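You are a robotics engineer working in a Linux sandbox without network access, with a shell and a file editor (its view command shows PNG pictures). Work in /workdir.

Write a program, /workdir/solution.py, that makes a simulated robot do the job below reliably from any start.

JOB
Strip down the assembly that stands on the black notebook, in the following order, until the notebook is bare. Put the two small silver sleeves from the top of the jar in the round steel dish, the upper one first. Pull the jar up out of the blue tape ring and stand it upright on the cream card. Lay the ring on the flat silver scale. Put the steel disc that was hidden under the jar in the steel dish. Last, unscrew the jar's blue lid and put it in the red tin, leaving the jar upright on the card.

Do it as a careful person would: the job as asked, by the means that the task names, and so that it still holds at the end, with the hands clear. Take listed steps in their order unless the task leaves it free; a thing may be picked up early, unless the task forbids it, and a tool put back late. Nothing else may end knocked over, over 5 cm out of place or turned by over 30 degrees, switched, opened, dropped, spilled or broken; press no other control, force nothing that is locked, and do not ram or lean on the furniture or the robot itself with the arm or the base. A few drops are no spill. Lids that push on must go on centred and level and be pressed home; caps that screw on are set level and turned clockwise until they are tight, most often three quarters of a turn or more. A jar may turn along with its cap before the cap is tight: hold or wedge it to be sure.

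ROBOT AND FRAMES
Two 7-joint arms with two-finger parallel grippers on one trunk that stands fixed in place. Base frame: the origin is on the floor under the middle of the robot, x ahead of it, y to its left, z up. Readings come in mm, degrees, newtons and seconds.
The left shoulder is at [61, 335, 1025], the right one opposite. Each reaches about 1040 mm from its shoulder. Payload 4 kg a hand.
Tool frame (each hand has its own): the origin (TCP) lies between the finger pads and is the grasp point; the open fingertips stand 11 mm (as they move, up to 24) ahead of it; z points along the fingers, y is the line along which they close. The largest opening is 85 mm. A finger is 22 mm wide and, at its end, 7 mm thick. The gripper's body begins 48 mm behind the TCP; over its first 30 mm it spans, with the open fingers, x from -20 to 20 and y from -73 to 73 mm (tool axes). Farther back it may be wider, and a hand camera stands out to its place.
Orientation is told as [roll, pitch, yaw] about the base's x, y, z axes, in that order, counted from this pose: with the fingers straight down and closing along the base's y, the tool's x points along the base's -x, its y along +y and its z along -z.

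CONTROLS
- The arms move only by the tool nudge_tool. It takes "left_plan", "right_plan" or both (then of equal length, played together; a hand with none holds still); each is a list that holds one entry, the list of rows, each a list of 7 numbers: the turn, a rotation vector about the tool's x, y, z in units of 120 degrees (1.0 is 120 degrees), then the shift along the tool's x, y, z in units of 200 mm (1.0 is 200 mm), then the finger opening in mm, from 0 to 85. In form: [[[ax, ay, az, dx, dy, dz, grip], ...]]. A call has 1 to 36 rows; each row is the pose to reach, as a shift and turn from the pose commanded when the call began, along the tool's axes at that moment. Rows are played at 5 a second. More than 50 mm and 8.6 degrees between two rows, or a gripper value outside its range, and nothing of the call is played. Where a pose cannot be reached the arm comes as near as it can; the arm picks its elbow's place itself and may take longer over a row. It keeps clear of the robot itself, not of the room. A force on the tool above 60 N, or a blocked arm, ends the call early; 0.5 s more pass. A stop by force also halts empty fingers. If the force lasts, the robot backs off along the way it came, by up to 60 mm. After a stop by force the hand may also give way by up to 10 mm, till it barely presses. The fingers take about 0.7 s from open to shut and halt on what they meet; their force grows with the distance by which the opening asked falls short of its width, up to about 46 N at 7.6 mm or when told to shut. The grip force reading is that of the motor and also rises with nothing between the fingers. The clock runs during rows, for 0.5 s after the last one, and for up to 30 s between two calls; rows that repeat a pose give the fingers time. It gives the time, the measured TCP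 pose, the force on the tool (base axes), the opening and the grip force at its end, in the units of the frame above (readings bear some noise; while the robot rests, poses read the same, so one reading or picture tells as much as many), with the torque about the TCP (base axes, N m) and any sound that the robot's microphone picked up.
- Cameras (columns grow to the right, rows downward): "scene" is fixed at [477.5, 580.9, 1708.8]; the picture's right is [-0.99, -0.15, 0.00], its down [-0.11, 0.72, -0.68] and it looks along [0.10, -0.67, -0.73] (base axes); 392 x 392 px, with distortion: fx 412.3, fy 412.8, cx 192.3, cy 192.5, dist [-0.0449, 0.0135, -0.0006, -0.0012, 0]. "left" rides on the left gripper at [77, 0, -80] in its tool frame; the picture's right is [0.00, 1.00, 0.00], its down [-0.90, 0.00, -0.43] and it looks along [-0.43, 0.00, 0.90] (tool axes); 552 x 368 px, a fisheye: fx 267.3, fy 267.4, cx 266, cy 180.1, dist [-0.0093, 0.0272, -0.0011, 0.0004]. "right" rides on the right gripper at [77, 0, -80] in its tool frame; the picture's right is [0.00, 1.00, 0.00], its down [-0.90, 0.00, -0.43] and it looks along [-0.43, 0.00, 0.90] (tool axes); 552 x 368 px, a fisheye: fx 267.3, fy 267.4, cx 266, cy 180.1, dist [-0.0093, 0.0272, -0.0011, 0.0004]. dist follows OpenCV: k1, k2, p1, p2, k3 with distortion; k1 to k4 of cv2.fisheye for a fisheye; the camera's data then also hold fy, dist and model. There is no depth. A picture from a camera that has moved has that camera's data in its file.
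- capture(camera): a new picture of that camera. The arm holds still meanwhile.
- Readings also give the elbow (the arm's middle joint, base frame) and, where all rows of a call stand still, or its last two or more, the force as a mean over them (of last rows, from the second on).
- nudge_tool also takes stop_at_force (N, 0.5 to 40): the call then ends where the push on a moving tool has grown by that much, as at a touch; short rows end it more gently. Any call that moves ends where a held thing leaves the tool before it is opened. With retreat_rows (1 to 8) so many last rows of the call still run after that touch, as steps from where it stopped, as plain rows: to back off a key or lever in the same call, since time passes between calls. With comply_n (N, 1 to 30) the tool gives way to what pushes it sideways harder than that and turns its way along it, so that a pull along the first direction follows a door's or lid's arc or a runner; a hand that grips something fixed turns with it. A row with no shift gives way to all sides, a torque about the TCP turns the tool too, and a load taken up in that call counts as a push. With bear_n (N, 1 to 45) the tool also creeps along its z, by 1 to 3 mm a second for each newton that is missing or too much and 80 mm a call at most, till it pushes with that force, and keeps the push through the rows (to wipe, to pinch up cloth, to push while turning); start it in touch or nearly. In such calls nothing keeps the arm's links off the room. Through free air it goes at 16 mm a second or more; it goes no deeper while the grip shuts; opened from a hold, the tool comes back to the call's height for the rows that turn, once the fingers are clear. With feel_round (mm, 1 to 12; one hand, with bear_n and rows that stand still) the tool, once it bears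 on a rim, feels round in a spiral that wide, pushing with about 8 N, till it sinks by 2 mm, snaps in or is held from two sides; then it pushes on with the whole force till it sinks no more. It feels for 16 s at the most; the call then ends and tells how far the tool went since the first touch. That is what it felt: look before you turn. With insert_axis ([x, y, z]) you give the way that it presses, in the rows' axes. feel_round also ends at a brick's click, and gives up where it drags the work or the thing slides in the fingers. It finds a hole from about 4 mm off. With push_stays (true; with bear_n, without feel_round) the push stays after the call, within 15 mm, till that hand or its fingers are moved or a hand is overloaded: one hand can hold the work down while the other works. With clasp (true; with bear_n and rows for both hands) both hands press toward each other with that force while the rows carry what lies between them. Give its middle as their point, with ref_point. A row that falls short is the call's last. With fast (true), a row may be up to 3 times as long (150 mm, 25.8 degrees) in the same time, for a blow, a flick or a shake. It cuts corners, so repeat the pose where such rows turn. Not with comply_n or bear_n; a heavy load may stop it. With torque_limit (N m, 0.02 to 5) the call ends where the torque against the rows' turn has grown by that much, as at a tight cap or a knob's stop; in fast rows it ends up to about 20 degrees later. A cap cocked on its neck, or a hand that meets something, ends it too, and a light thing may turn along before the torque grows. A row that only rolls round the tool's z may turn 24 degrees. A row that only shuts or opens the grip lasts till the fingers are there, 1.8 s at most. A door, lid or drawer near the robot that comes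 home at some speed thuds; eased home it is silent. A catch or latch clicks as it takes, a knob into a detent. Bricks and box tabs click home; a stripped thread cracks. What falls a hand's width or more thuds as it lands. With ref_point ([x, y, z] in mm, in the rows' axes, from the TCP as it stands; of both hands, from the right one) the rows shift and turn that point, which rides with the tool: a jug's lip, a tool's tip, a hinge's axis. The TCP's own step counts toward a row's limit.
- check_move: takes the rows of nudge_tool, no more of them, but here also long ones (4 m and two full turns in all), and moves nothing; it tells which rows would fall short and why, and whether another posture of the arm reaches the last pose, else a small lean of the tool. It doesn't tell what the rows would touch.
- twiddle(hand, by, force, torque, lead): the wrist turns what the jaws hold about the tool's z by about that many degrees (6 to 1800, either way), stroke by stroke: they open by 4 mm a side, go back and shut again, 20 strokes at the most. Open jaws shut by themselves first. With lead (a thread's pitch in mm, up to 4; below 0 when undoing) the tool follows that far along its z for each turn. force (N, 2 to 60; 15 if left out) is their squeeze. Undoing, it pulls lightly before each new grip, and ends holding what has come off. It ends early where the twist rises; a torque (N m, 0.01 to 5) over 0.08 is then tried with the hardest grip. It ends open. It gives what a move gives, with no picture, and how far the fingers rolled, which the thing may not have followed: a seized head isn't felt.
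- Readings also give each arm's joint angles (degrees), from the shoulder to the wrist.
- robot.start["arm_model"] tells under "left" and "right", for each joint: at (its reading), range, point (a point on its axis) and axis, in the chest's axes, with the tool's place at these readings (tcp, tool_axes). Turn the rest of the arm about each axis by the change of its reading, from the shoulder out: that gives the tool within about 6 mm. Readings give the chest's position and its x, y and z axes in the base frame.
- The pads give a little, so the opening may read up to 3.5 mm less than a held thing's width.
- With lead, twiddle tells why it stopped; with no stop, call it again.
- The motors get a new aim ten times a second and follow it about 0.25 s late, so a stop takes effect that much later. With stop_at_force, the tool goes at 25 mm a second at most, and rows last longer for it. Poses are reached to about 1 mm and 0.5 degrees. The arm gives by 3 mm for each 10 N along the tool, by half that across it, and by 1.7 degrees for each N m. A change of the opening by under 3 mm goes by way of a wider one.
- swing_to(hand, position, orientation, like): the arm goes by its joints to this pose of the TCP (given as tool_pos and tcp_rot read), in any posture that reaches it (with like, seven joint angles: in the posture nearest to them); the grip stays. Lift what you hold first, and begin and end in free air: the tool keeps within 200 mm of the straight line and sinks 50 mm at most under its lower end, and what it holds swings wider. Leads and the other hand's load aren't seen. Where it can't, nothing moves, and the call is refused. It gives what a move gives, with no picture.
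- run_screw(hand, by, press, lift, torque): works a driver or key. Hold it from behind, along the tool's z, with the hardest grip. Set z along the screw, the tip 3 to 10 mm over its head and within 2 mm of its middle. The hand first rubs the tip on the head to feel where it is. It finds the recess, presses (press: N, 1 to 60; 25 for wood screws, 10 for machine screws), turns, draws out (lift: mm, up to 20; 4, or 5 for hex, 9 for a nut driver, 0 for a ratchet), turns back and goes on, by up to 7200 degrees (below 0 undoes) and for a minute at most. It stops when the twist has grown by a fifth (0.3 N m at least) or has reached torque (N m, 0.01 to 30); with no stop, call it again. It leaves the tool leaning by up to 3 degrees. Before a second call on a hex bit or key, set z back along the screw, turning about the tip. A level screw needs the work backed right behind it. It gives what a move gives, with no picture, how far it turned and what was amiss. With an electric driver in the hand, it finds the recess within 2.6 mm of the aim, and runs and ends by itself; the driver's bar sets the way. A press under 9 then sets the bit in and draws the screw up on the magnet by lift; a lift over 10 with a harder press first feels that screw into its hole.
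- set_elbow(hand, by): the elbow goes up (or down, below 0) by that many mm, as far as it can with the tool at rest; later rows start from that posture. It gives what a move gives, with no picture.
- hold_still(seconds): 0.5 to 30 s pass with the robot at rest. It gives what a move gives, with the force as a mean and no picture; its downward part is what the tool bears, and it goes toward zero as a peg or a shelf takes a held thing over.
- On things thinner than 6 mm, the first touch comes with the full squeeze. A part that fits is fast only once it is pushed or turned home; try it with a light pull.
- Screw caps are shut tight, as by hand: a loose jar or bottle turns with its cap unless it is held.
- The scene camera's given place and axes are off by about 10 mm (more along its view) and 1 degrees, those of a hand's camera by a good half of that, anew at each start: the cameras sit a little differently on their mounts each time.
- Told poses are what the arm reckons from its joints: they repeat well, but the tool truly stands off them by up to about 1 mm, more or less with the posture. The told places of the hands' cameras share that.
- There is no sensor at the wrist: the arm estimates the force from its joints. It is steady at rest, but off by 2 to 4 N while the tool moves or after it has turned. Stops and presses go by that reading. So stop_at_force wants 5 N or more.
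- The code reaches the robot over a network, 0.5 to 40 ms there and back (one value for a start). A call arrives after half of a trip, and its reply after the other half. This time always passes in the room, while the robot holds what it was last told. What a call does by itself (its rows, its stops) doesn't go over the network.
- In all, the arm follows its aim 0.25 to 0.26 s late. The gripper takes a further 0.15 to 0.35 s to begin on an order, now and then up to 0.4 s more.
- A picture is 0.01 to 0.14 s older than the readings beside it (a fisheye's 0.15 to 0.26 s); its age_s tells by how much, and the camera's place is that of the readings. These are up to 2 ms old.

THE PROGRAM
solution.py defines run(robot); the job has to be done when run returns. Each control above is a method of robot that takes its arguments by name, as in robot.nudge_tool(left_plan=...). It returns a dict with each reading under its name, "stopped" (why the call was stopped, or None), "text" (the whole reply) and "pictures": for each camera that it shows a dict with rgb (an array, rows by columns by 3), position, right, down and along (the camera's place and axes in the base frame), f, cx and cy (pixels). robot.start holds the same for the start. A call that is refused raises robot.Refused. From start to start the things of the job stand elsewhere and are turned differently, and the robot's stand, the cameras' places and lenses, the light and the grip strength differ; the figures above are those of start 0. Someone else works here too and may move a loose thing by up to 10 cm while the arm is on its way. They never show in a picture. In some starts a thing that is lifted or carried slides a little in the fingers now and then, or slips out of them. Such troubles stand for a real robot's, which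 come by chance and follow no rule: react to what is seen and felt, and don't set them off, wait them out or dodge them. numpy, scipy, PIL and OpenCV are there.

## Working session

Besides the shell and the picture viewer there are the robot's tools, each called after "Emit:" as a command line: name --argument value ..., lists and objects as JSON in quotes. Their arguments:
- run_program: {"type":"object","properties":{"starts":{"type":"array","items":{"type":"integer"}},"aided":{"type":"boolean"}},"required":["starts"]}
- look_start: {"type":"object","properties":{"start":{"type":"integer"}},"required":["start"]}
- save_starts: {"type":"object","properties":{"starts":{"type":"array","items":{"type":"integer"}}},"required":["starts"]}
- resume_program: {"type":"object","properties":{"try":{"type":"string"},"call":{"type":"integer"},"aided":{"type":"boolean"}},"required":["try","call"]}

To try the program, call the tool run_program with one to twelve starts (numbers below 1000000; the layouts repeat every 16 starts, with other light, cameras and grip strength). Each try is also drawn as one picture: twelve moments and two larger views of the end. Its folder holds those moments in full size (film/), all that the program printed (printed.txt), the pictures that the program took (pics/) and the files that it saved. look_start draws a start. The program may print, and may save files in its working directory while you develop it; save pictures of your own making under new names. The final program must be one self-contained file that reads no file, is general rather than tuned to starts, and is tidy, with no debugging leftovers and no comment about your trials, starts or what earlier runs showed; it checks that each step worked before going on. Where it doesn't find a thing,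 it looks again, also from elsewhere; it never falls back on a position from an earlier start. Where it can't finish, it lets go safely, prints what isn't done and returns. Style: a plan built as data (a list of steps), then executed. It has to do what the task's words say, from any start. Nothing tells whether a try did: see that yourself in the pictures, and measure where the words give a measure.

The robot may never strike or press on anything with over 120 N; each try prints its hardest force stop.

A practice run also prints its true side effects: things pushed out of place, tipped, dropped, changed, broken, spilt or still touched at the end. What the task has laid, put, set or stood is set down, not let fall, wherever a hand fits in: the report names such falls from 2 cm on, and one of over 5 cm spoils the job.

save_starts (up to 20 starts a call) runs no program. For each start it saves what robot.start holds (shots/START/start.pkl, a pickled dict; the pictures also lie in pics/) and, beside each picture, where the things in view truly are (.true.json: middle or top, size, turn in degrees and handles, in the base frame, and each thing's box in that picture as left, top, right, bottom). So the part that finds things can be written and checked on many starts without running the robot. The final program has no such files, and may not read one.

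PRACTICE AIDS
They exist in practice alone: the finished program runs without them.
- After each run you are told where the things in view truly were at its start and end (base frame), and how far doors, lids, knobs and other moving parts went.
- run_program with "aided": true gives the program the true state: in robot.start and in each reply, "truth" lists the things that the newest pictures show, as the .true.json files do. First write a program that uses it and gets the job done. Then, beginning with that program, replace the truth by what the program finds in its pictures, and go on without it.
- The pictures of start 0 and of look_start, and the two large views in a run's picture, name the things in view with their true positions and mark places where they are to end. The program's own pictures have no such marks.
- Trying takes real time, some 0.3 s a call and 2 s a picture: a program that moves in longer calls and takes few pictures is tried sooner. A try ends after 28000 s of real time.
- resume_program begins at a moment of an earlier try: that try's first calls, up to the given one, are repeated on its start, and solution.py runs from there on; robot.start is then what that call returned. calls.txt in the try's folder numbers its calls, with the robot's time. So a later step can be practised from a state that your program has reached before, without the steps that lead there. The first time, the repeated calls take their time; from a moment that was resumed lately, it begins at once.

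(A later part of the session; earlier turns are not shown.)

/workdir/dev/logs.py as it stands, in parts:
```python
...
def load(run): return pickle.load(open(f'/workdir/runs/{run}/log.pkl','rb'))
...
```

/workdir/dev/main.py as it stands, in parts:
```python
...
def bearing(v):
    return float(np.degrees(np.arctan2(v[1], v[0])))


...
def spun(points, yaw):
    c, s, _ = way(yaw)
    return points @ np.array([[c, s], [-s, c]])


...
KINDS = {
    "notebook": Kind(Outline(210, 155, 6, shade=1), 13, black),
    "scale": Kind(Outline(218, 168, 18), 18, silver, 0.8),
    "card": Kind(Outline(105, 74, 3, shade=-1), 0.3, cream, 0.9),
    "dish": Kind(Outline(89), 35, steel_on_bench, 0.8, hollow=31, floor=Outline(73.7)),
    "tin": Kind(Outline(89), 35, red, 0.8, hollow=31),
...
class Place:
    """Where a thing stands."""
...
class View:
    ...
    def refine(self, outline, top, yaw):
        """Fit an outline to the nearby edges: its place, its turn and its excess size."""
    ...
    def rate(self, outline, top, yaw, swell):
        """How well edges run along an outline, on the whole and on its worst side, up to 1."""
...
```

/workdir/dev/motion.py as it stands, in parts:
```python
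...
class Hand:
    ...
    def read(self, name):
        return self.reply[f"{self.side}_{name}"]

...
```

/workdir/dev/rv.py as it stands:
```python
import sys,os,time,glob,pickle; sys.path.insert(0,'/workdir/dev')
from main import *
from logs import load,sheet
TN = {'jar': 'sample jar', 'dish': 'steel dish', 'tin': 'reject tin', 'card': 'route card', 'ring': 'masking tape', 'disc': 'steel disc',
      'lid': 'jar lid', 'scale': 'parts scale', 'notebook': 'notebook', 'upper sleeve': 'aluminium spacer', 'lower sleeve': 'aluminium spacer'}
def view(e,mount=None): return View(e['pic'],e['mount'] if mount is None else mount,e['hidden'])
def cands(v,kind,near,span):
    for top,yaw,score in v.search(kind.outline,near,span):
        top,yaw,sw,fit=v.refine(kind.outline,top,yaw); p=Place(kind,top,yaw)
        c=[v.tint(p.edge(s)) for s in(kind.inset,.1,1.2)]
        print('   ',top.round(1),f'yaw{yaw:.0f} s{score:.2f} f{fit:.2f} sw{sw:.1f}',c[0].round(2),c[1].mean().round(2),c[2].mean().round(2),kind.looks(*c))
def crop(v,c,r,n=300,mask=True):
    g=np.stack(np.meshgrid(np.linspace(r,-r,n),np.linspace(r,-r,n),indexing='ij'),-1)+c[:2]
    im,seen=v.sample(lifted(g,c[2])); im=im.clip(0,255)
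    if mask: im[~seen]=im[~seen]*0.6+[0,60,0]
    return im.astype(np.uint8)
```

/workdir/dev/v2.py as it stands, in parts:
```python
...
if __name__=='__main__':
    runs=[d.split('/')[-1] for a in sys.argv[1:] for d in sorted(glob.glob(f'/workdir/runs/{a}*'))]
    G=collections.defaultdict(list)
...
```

```bash
cd /workdir && awk '/STEP lay the ring/,0' runs/014_start77/trace.txt | cut -c1-240 | head -40
```

```text
 209.1 STEP lay the ring on the scale
 212.8 #134 r n10 [628.8  32.3 997.5] h33 t25 o85 -> [628.8, 31.7, 997.3] F[1.2, -1.3, -0.3] w85.2 q[36, 35, 7, 72, -6, 48, 5] 
 213.8 SIGHT 29 ring [658.   52.2 938. ] q0.86 moved1.2 err[1.  2.2 0. ]
 215.6 #137 r n4 [625.2  87.5 974.6] h33 t20 o30 -> [625.2, 87.4, 974.5] F[0.9, -0.1, -0.4] w30.0 q[41, 44, 10, 59, -7, 58, 0] 
 217.6 #138 r n7 [625.2  87.5 942.6] h33 t20 o30 -> [625.4, 87.5, 944.2] F[-0.4, 0.3, 3.2] w30.4 q[41, 45, 9, 62, -7, 54, 0] 
 219.1 #139 r n2 [625.2  87.5 942.6] h33 t20 o0 -> [625.4, 87.3, 943.3] F[0.0, -0.4, 3.4] w19.6 q[41, 45, 9, 62, -7, 53, 1] 
 220.2 #140 r n3 [625.2  87.5 958.6] h33 t20 o0 -> [624.6, 87.5, 958.2] F[-0.3, 1.1, -2.0] w19.6 q[41, 44, 9, 61, -7, 56, 0] 
 223.5 #141 r n14 [ 611.6 -265.3 1007.6] h2 t20 o0 -> [611.1, -266.2, 1006.9] F[0.2, 0.6, -1.9] w19.2 q[21, 22, 19, 90, -9, 49, 2] 
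 224.6 SIGHT 30 scale NONE
 224.6 SEEK scale
 227.2 #144 r n7 [ 618.7 -310.1 1120. ] h0 t20 o0 -> [618.3, -310.0, 1119.1] F[-0.6, 0.0, -1.4] w19.2 q[16, 20, 21, 73, -8, 69, 4] 
 228.3 SOUGHT scale [ 688.7 -309.   918. ] 0.76
 230.8 #147 r n7 [ 641.7 -263.9 1007.6] h2 t20 o0 -> [641.1, -263.9, 1006.7] F[0.1, 0.2, -1.1] w19.2 q[19, 26, 18, 84, -9, 51, 2] 
 231.8 SIGHT 32 scale [ 684.  -308.8  918. ] q0.61 moved4.7 err[27.   1.2  0. ]
 234.0 #150 r n5 [ 691.9 -261.6  961.6] h2 t20 o0 -> [691.9, -261.8, 960.9] F[-0.2, -0.6, 0.0] w19.2 q[17, 35, 18, 78, -12, 48, 4] 
 234.7 #151 r n1 [ 691.9 -261.6  955.6] h2 t20 o0 -> [691.6, -261.2, 955.4] F[-0.1, 1.1, -1.1] w19.2 q[17, 35, 18, 79, -13, 48, 5] 
 238.1 #153 r n19 [ 691.9 -261.6  927.6] h2 t20 o0 -> [692.2, -260.9, 950.3] F[-0.4, 0.0, 0.3] w19.2 q[17, 36, 17, 79, -13, 47, 5] touch stopped in row 8 (right hand): the force on the tool changed by as much as was asked; the 
 240.8 #155 r n16 [ 691.9 -261.6  927.6] h2 t20 o0 -> [692.2, -261.3, 950.5] F[-0.5, 0.0, -0.4] w19.2 q[17, 36, 18, 79, -13, 47, 5] touch stopped in row 5 (right hand): the force on the tool changed by as much as was asked; the 
 240.8 LOWER 2.3
 242.2 #156 r n2 [ 691.9 -261.4  949.9] h2 t20 o30 -> [692.1, -261.4, 950.6] F[0.5, -0.2, 0.4] w30.0 q[17, 35, 17, 80, -13, 46, 5] 
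 243.5 #157 r n4 [ 691.9 -261.4  971.7] h2 t20 o30 -> [691.5, -261.8, 972.2] F[0.6, -0.1, -1.0] w30.0 q[17, 34, 18, 78, -12, 50, 4] 
 244.6 #158 r n3 [ 691.9 -261.4  996.7] h2 t20 o30 -> [691.5, -261.9, 997.0] F[0.3, -0.5, -1.5] w30.0 q[17, 33, 18, 74, -12, 54, 4] 
 246.4 #159 r n6 [ 668.5 -310.1 1092.1] h2 t25 o85 -> [667.9, -311.0, 1092.2] F[1.2, 0.1, 0.4] w85.2 q[13, 23, 18, 74, -11, 58, 8] 
 247.4 SIGHT 33 scale [ 659.1 -308.6  918. ] q0.77 moved24.9 err[2.1 1.4 0. ]
 249.2 #162 r n3 [ 643.5 -310.  1092.1] h2 t25 o85 -> [643.0, -310.3, 1092.2] F[1.4, -0.3, 0.0] w85.2 q[14, 20, 18, 80, -10, 56, 8] 
 250.2 SIGHT 34 scale [ 659.1 -308.5  918. ] q0.66 moved0.1 err[2.1 1.5 0. ]
 250.2 SIGHT 34 ring [ 701.  -306.9  943. ] q0.86 moved23.9 err[2.  1.1 0. ]
 250.2 TROUBLE Trouble('the ring is not in its place')
 252.8 #165 r n6 [ 666.6 -308.4 1002.5] h2 t25 o85 -> [667.0, -308.6, 1003.2] F[1.4, -0.2, -0.4] w85.2 q[12, 26, 16, 87, -13, 43, 11] 
 253.8 SIGHT 35 ring [ 700.9 -306.9  943. ] q0.91 moved0.0 err[1.9 1.1 0. ]
 256.1 #168 r n4 [ 690.7 -259.8  979.6] h2 t20 o30 -> [690.7, -259.7, 979.2] F[0.1, -0.7, 0.2] w30.0 q[17, 34, 17, 76, -11, 51, 3] 
 258.0 #169 r n7 [ 690.7 -259.8  947.6] h2 t20 o30 -> [690.8, -260.1, 946.7] F[0.3, 0.9, 0.6] w30.0 q[17, 36, 17, 80, -13, 46, 5] 
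 259.0 #170 r n2 [ 690.7 -259.8  947.6] h2 t20 o0 -> [690.2, -259.9, 947.5] F[0.2, 0.7, 0.3] w19.2 q[17, 36, 17, 80, -13, 46, 5] 
 260.1 #171 r n3 [ 690.7 -259.8  963.6] h2 t20 o0 -> [690.6, -259.6, 964.1] F[0.5, 0.4, -2.1] w19.2 q[17, 35, 17, 78, -12, 49, 5] 
 261.8 #172 r n6 [ 612.  -263.7 1007.6] h2 t20 o0 -> [612.5, -264.0, 1007.5] F[1.1, 0.6, -1.4] w19.2 q[20, 22, 18, 90, -9, 49, 3] 
 262.8 SIGHT 36 scale NONE
 262.8 SEEK scale
 265.5 #175 r n7 [ 619.1 -308.5 1120. ] h0 t20 o0 -> [619.6, -308.6, 1120.0] F[0.1, 0.5, -1.6] w19.2 q[16, 20, 20, 73, -8, 69, 4] 
 266.5 SOUGHT scale [ 689.3 -309.1  918. ] 0.74
 269.2 #178 r n7 [ 642.3 -264.  1007.6] h2 t20 o0 -> [642.4, -264.1, 1007.8] F[0.4, 0.1, -1.1] w19.2 q[20, 26, 19, 84, -10, 51, 3] 
```

```bash
cd /workdir && cat dev/logs.py | head -30 && cat > dev/show.py <<'E'
import sys; sys.path.insert(0,'/workdir/dev')
import pickle,cv2,numpy as np
def show(items,out='/workdir/m1.png',cols=2,scale=1.0):
    ims=[]
    for run,i in items:
        e=pickle.load(open(f'/workdir/runs/{run}/log.pkl','rb'))[i]
        im=np.ascontiguousarray(e['pic']['rgb']).copy()
        if scale!=1: im=cv2.resize(im,None,fx=scale,fy=scale,interpolation=cv2.INTER_CUBIC)
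        cv2.putText(im,f'{run} #{i}',(5,15),0,0.5,(255,255,0),1); ims.append(im)
    while len(ims)%cols: ims.append(np.zeros_like(ims[0]))
    cv2.imwrite(out,np.vstack([np.hstack(ims[i:i+cols]) for i in range(0,len(ims),cols)])[...,::-1])
if __name__=='__main__':
    items=[]
    for a in sys.argv[1:]:
        r,idx=a.split(':'); items+=[(r,int(i)) for i in idx.split(',')]
    show(items,cols=2 if len(items)<=4 else 3)
E
python3 dev/show.py 014_start70:19,20,22 014_start77:30,31,33
```

```text
import pickle,glob,sys,numpy as np,cv2
def load(run): return pickle.load(open(f'/workdir/runs/{run}/log.pkl','rb'))
def sheet(items,cols,sc,out='/workdir/m1.png'):
    T=[]
    for name,im in items:
        c=cv2.resize(np.ascontiguousarray(im[:,:,::-1] if im.ndim==3 else np.dstack([im]*3)),None,fx=sc,fy=sc,interpolation=cv2.INTER_AREA if sc<1 else cv2.INTER_LINEAR)
        cv2.putText(c,name,(3,12),0,0.42,(0,255,255),1); T.append(c)
    H=max(t.shape[0] for t in T); W=max(t.shape[1] for t in T)
    T=[cv2.copyMakeBorder(t,0,H-t.shape[0],0,W-t.shape[1],0) for t in T]
    while len(T)%cols: T.append(np.zeros_like(T[0]))
    cv2.imwrite(out,np.vstack([np.hstack(T[i:i+cols]) for i in range(0,len(T),cols)]))
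```

View /workdir/m1.png

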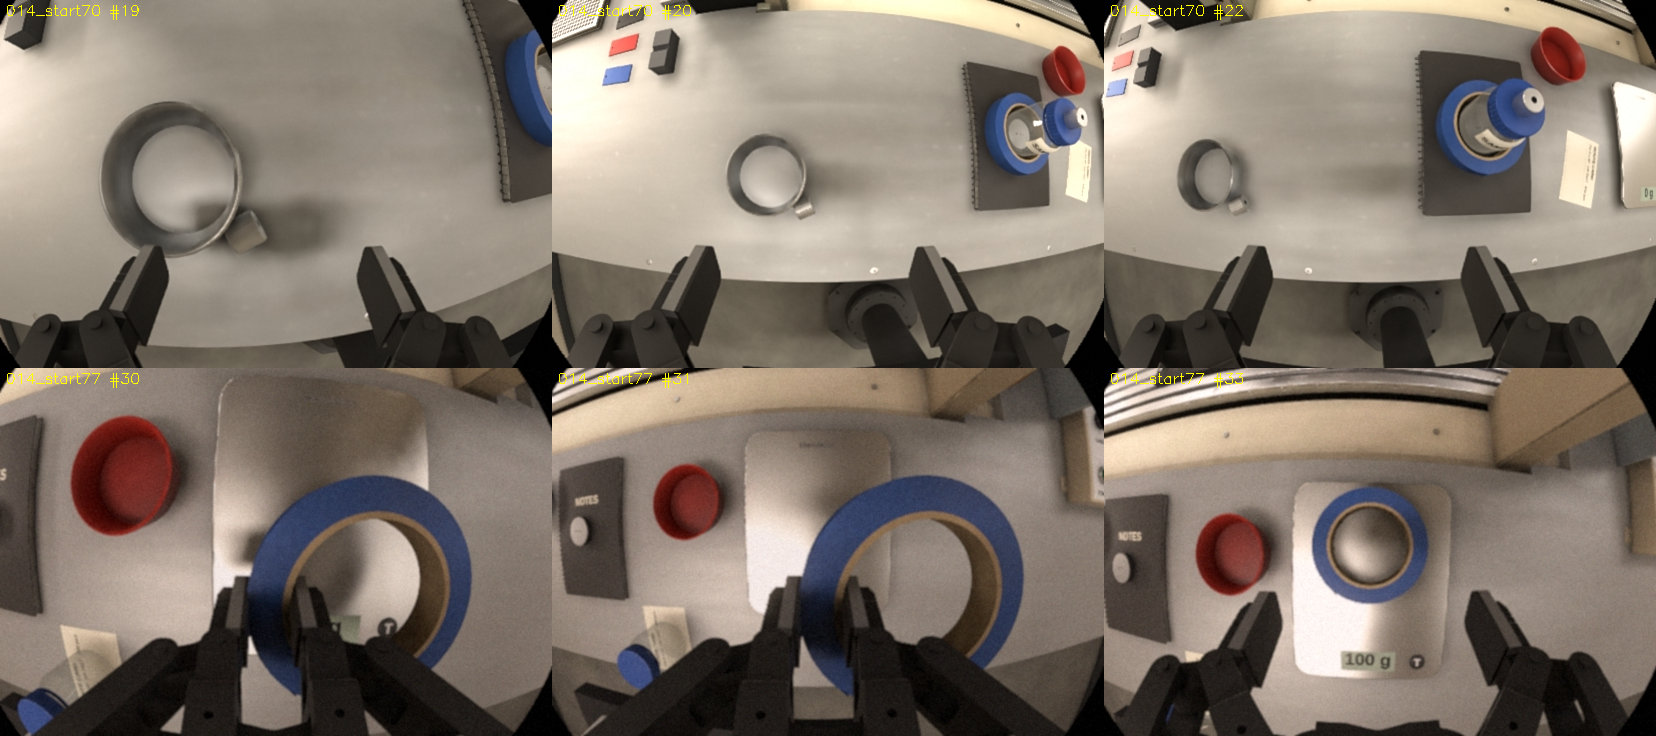

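```bash
cd /workdir && python3 - <<'E'
import re
s=open('dev/rv.py').read()
s=s.replace("""        top,yaw,sw,fit=v.refine(kind.outline,top,yaw); p=Place(kind,top,yaw)""","""        top,yaw,sw=v.refine(kind.outline,top,yaw); fit=v.rate(kind.outline,top,yaw,sw); p=Place(kind,top,yaw)""")
s=s.replace("f{fit:.2f} sw","f{fit:.2f} q{(score+2*fit)/3:.2f} sw")
open('dev/rv.py','w').write(s)
E
cat > /tmp/t.py <<'E'
import sys; sys.path.insert(0,'/workdir/dev')
from rv import *
L=load('014_start77')
for i in (30,31,32,33):
    print(i); cands(view(L[i]),KINDS['scale'],np.array([657,-310,918.]),60)
L=load('014_start70')
print([t for t in L[19]['truth'] if 'spacer' in t['name']])
# quality of the goal sightings while loaded
import glob
for d in sorted(glob.glob('/workdir/runs/01[34]_*')):
    L=load(d.split('/')[-1]); print(d[-11:],[(e['load'][:5],s[0],s[2] and round(s[2][2],2)) for e in L if e['load'] for s in e['sights']][:7])
E
python3 /tmp/t.py | sed 's/np.float64//g'
```

```text
30
    [ 658.9 -308.9  918. ] yaw1 s0.63 f0.53 q0.56 sw0.4 [0.7  0.67 0.64] 0.0 0.89 True
    [ 705.1 -332.   918. ] yaw90 s0.42 f0.32 q0.35 sw-0.8 [0.81 0.8  0.78] 0.65 0.9 True
    [ 672.  -361.2  918. ] yaw10 s0.37 f0.11 q0.19 sw0.1 [0.68 0.64 0.57] 0.0 0.85 True
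    [ 609.6 -355.9  918. ] yaw121 s0.30 f0.11 q0.17 sw-0.0 [0.96 0.98 0.99] 0.0 0.88 True
    [ 622.9 -309.2  918. ] yaw1 s0.26 f0.28 q0.27 sw0.3 [0.72 0.69 0.65] 0.0 0.7 True
31
    [ 688.7 -308.9  918. ] yaw0 s0.76 f0.75 q0.75 sw0.7 [0.69 0.7  0.72] 0.76 0.92 True
    [ 636.3 -309.5  918. ] yaw1 s0.52 f0.36 q0.41 sw0.7 [0.96 0.98 0.99] 1.21 0.68 True
    [ 690.  -371.5  918. ] yaw0 s0.38 f0.29 q0.32 sw-0.3 [0.64 0.64 0.64] 0.51 0.9 True
    [ 719.2 -334.5  918. ] yaw87 s0.31 f0.30 q0.30 sw0.0 [0.72 0.73 0.74] 0.61 0.85 True
    [ 605.4 -334.1  918. ] yaw90 s0.31 f0.32 q0.32 sw0.0 [1.44 1.54 1.67] 0.0 1.07 True
32
    [ 684.1 -308.8  918. ] yaw0 s0.63 f0.61 q0.62 sw0.3 [0.66 0.64 0.65] 0.0 0.89 True
    [ 685.  -349.1  918. ] yaw0 s0.46 f0.26 q0.33 sw-0.3 [0.64 0.64 0.63] 0.0 0.88 True
    [ 717.6 -330.6  918. ] yaw95 s0.39 f0.16 q0.24 sw-0.4 [0.76 0.75 0.74] 0.61 0.88 True
    [ 713.2 -246.8  918. ] yaw87 s0.32 f0.16 q0.21 sw-0.2 [0.8  0.72 0.71] 1.02 0.94 True
    [ 596.8 -274.7  918. ] yaw51 s0.25 f0.20 q0.22 sw-0.3 [1.16 1.17 1.19] 0.0 0.65 True
33
    [ 659.1 -308.7  918. ] yaw0 s0.77 f0.76 q0.77 sw-0.2 [0.82 0.81 0.83] 0.68 0.87 True
    [ 693.2 -308.6  918. ] yaw0 s0.48 f0.57 q0.54 sw0.0 [0.83 0.84 0.83] 0.95 0.93 True
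    [ 658.9 -268.9  918. ] yaw181 s0.40 f0.37 q0.38 sw-0.5 [0.78 0.78 0.83] 0.81 0.78 True
    [ 634.3 -334.   918. ] yaw90 s0.37 f0.36 q0.36 sw0.1 [0.87 0.89 0.9 ] 0.82 0.88 True
    [ 718.3 -256.7  918. ] yaw90 s0.35 f0.24 q0.28 sw0.0 [0.74 0.66 0.76] 0.7 0.95 True
[{'name': 'aluminium spacer', 'centre': [575.0, 297.0, 911.0], 'size': [22.0, 22.0, 20.0], 'yaw': -156.0, 'tilt': 90, 'foot_top_z': [899.0, 923.0]}, {'name': 'aluminium spacer', 'centre': [670.0, -2.0, 1026.0], 'size': [22.0, 22.0, 20.0], 'yaw': -90.0, 'tilt': 0, 'foot_top_z': [1016.0, 1036.0]}]
013_start51 []
013_start53 [('upper', 'dish', (0.73)), ('lower', 'dish', (0.65)), ('jar', 'card', (0.99)), ('ring', 'scale', None), ('disc', 'dish', (0.58)), ('lid', 'tin', (0.99))]
013_start55 [('upper', 'dish', (0.69)), ('lower', 'dish', (0.69)), ('jar', 'card', (1.0)), ('ring', 'scale', (0.57)), ('disc', 'dish', (0.56)), ('lid', 'tin', (0.99))]
013_start56 [('upper', 'dish', (0.64)), ('lower', 'dish', (0.59)), ('jar', 'card', (0.99)), ('ring', 'scale', (0.64)), ('disc', 'dish', (0.5)), ('lid', 'tin', (0.99))]
013_start59 [('upper', 'dish', (0.68)), ('lower', 'dish', (0.78)), ('jar', 'card', (1.0)), ('ring', 'scale', (0.77)), ('disc', 'dish', (0.65)), ('lid', 'tin', (0.86))]
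013_start60 [('upper', 'dish', (0.64)), ('lower', 'dish', (0.67)), ('jar', 'card', (0.99)), ('ring', 'scale', (0.62)), ('disc', 'dish', (0.58)), ('lid', 'tin', (0.96))]
014_start51 [('upper', 'dish', (0.91)), ('lower', 'dish', (0.86)), ('jar', 'card', (0.97)), ('ring', 'scale', (0.73)), ('disc', 'dish', (0.92)), ('lid', 'tin', (0.93))]
014_start65 [('upper', 'dish', (0.88)), ('lower', 'dish', (0.92)), ('jar', 'card', (0.97)), ('ring', 'scale', (0.71)), ('disc', 'dish', (0.87)), ('lid', 'tin', (0.94))]
014_start66 [('upper', 'dish', (0.88)), ('lower', 'dish', (0.83)), ('jar', 'card', (0.98)), ('ring', 'scale', (0.75)), ('disc', 'dish', (0.87)), ('lid', 'tin', (0.94))]
014_start68 [('upper', 'dish', (0.87)), ('lower', 'dish', (0.85)), ('jar', 'card', (0.98)), ('ring', 'scale', (0.78)), ('disc', 'dish', (0.87)), ('lid', 'tin', (0.95))]
014_start70 []
014_start73 [('upper', 'dish', (0.86)), ('lower', 'dish', (0.83)), ('jar', 'card', (0.92)), ('ring', 'scale', (0.7)), ('disc', 'dish', (0.86)), ('lid', 'tin', (0.97))]
014_start74 [('upper', 'dish', (0.86)), ('lower', 'dish', (0.8)), ('jar', 'card', (0.96)), ('ring', 'scale', (0.64)), ('disc', 'dish', (0.89)), ('lid', 'tin', (0.95))]
014_start77 [('upper', 'dish', (0.89)), ('lower', 'dish', (0.92)), ('jar', 'card', (0.96)), ('ring', 'scale', None), ('ring', 'scale', (0.61)), ('ring', 'scale', None), ('ring', 'scale', (0.6))]
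```

```bash
cd /workdir && cat > dev/slide.py <<'E'
import sys; sys.path.insert(0,'/workdir/dev')
from rv import *
for d in sorted(sum((glob.glob(f'/workdir/runs/{a}*') for a in sys.argv[1:]),[])):
    try: L=load(d.split('/')[-1])
    except Exception: continue
    out=[]
    for e in L:
        if e['load']:
            c=[t for t in e['truth'] if t['name']==TN[e['load']]]
            if not c: continue
            t=min(c,key=lambda t:np.linalg.norm(t['centre']-e['tcp']))
            h=bearing(e['axes'][:,0]); r=np.array(t['centre'])-e['tcp']; r[:2]=spun(r[:2],-h)
            out.append(f"{e['load'][:2]}{r.round().astype(int).tolist()}t{t['tilt']}".replace(' ',''))
    print(d.split('/')[-1],*out[:8])
E
python3 dev/slide.py 012 013 014
```

```text
012_start48 up[9,0,-20]t0 lo[7,-1,-20]t0 ja[1,0,-14]t1 ri[5,-45,-16]t0 di[10,0,-18]t0 li[1,0,-23]t0
013_start51
013_start53 up[10,0,-19]t0 lo[9,-1,-20]t0 ja[7,0,-12]t0 ri[4,-45,-19]t0 ri[5,-46,-19]t5 di[11,-1,-20]t0 li[0,0,-22]t0
013_start55 up[5,1,-21]t0 lo[5,0,-21]t0 ja[3,0,-13]t0 ri[4,-45,-18]t0 di[11,0,-19]t0 li[8,1,-20]t0
013_start56 up[12,0,-19]t0 lo[8,0,-20]t0 ja[-1,0,-12]t0 ri[4,-46,-20]t0 di[13,0,-19]t0 li[-3,0,-23]t0
013_start59 up[11,0,-19]t1 lo[11,0,-18]t0 ja[5,0,-13]t0 ri[4,-45,-18]t0 di[11,0,-20]t0 li[8,0,-20]t0
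013_start60 up[5,1,-21]t1 lo[5,0,-20]t0 ja[2,0,-13]t0 ri[4,-45,-18]t0 di[10,0,-20]t0 li[5,1,-21]t0
014_start51 up[9,0,-20]t0 lo[6,0,-20]t0 ja[0,0,-14]t0 ri[4,-47,-16]t1 di[13,1,-20]t0 li[6,0,-21]t0
014_start65 up[6,0,-21]t0 lo[6,0,-21]t0 ja[0,-1,-13]t0 ri[5,-46,-18]t0 di[12,0,-21]t0 li[6,-1,-21]t0
014_start66 up[4,-1,-21]t0 lo[4,-1,-22]t0 ja[7,0,-13]t0 ri[4,-45,-17]t1 di[10,-1,-18]t0 li[6,0,-22]t1
014_start68 up[6,0,-21]t0 lo[6,0,-21]t0 ja[0,1,-13]t0 ri[5,-45,-17]t0 di[11,0,-20]t0 li[4,1,-24]t3
014_start70
014_start73 up[7,-1,-20]t0 lo[6,0,-21]t0 ja[5,0,-13]t0 ri[5,-46,-17]t0 di[11,0,-19]t0 li[0,0,-22]t0
014_start74 up[5,0,-21]t0 lo[4,-1,-21]t0 ja[-1,0,-14]t0 ri[4,-45,-17]t0 di[10,0,-19]t0 li[6,0,-21]t0
014_start77 up[8,0,-20]t0 lo[7,0,-20]t0 ja[0,-1,-13]t0 ri[5,-47,-18]t3 ri[5,-47,-17]t3 ri[5,-47,-17]t3 ri[4,-47,-16]t0 ri[4,-47,-17]t0
```

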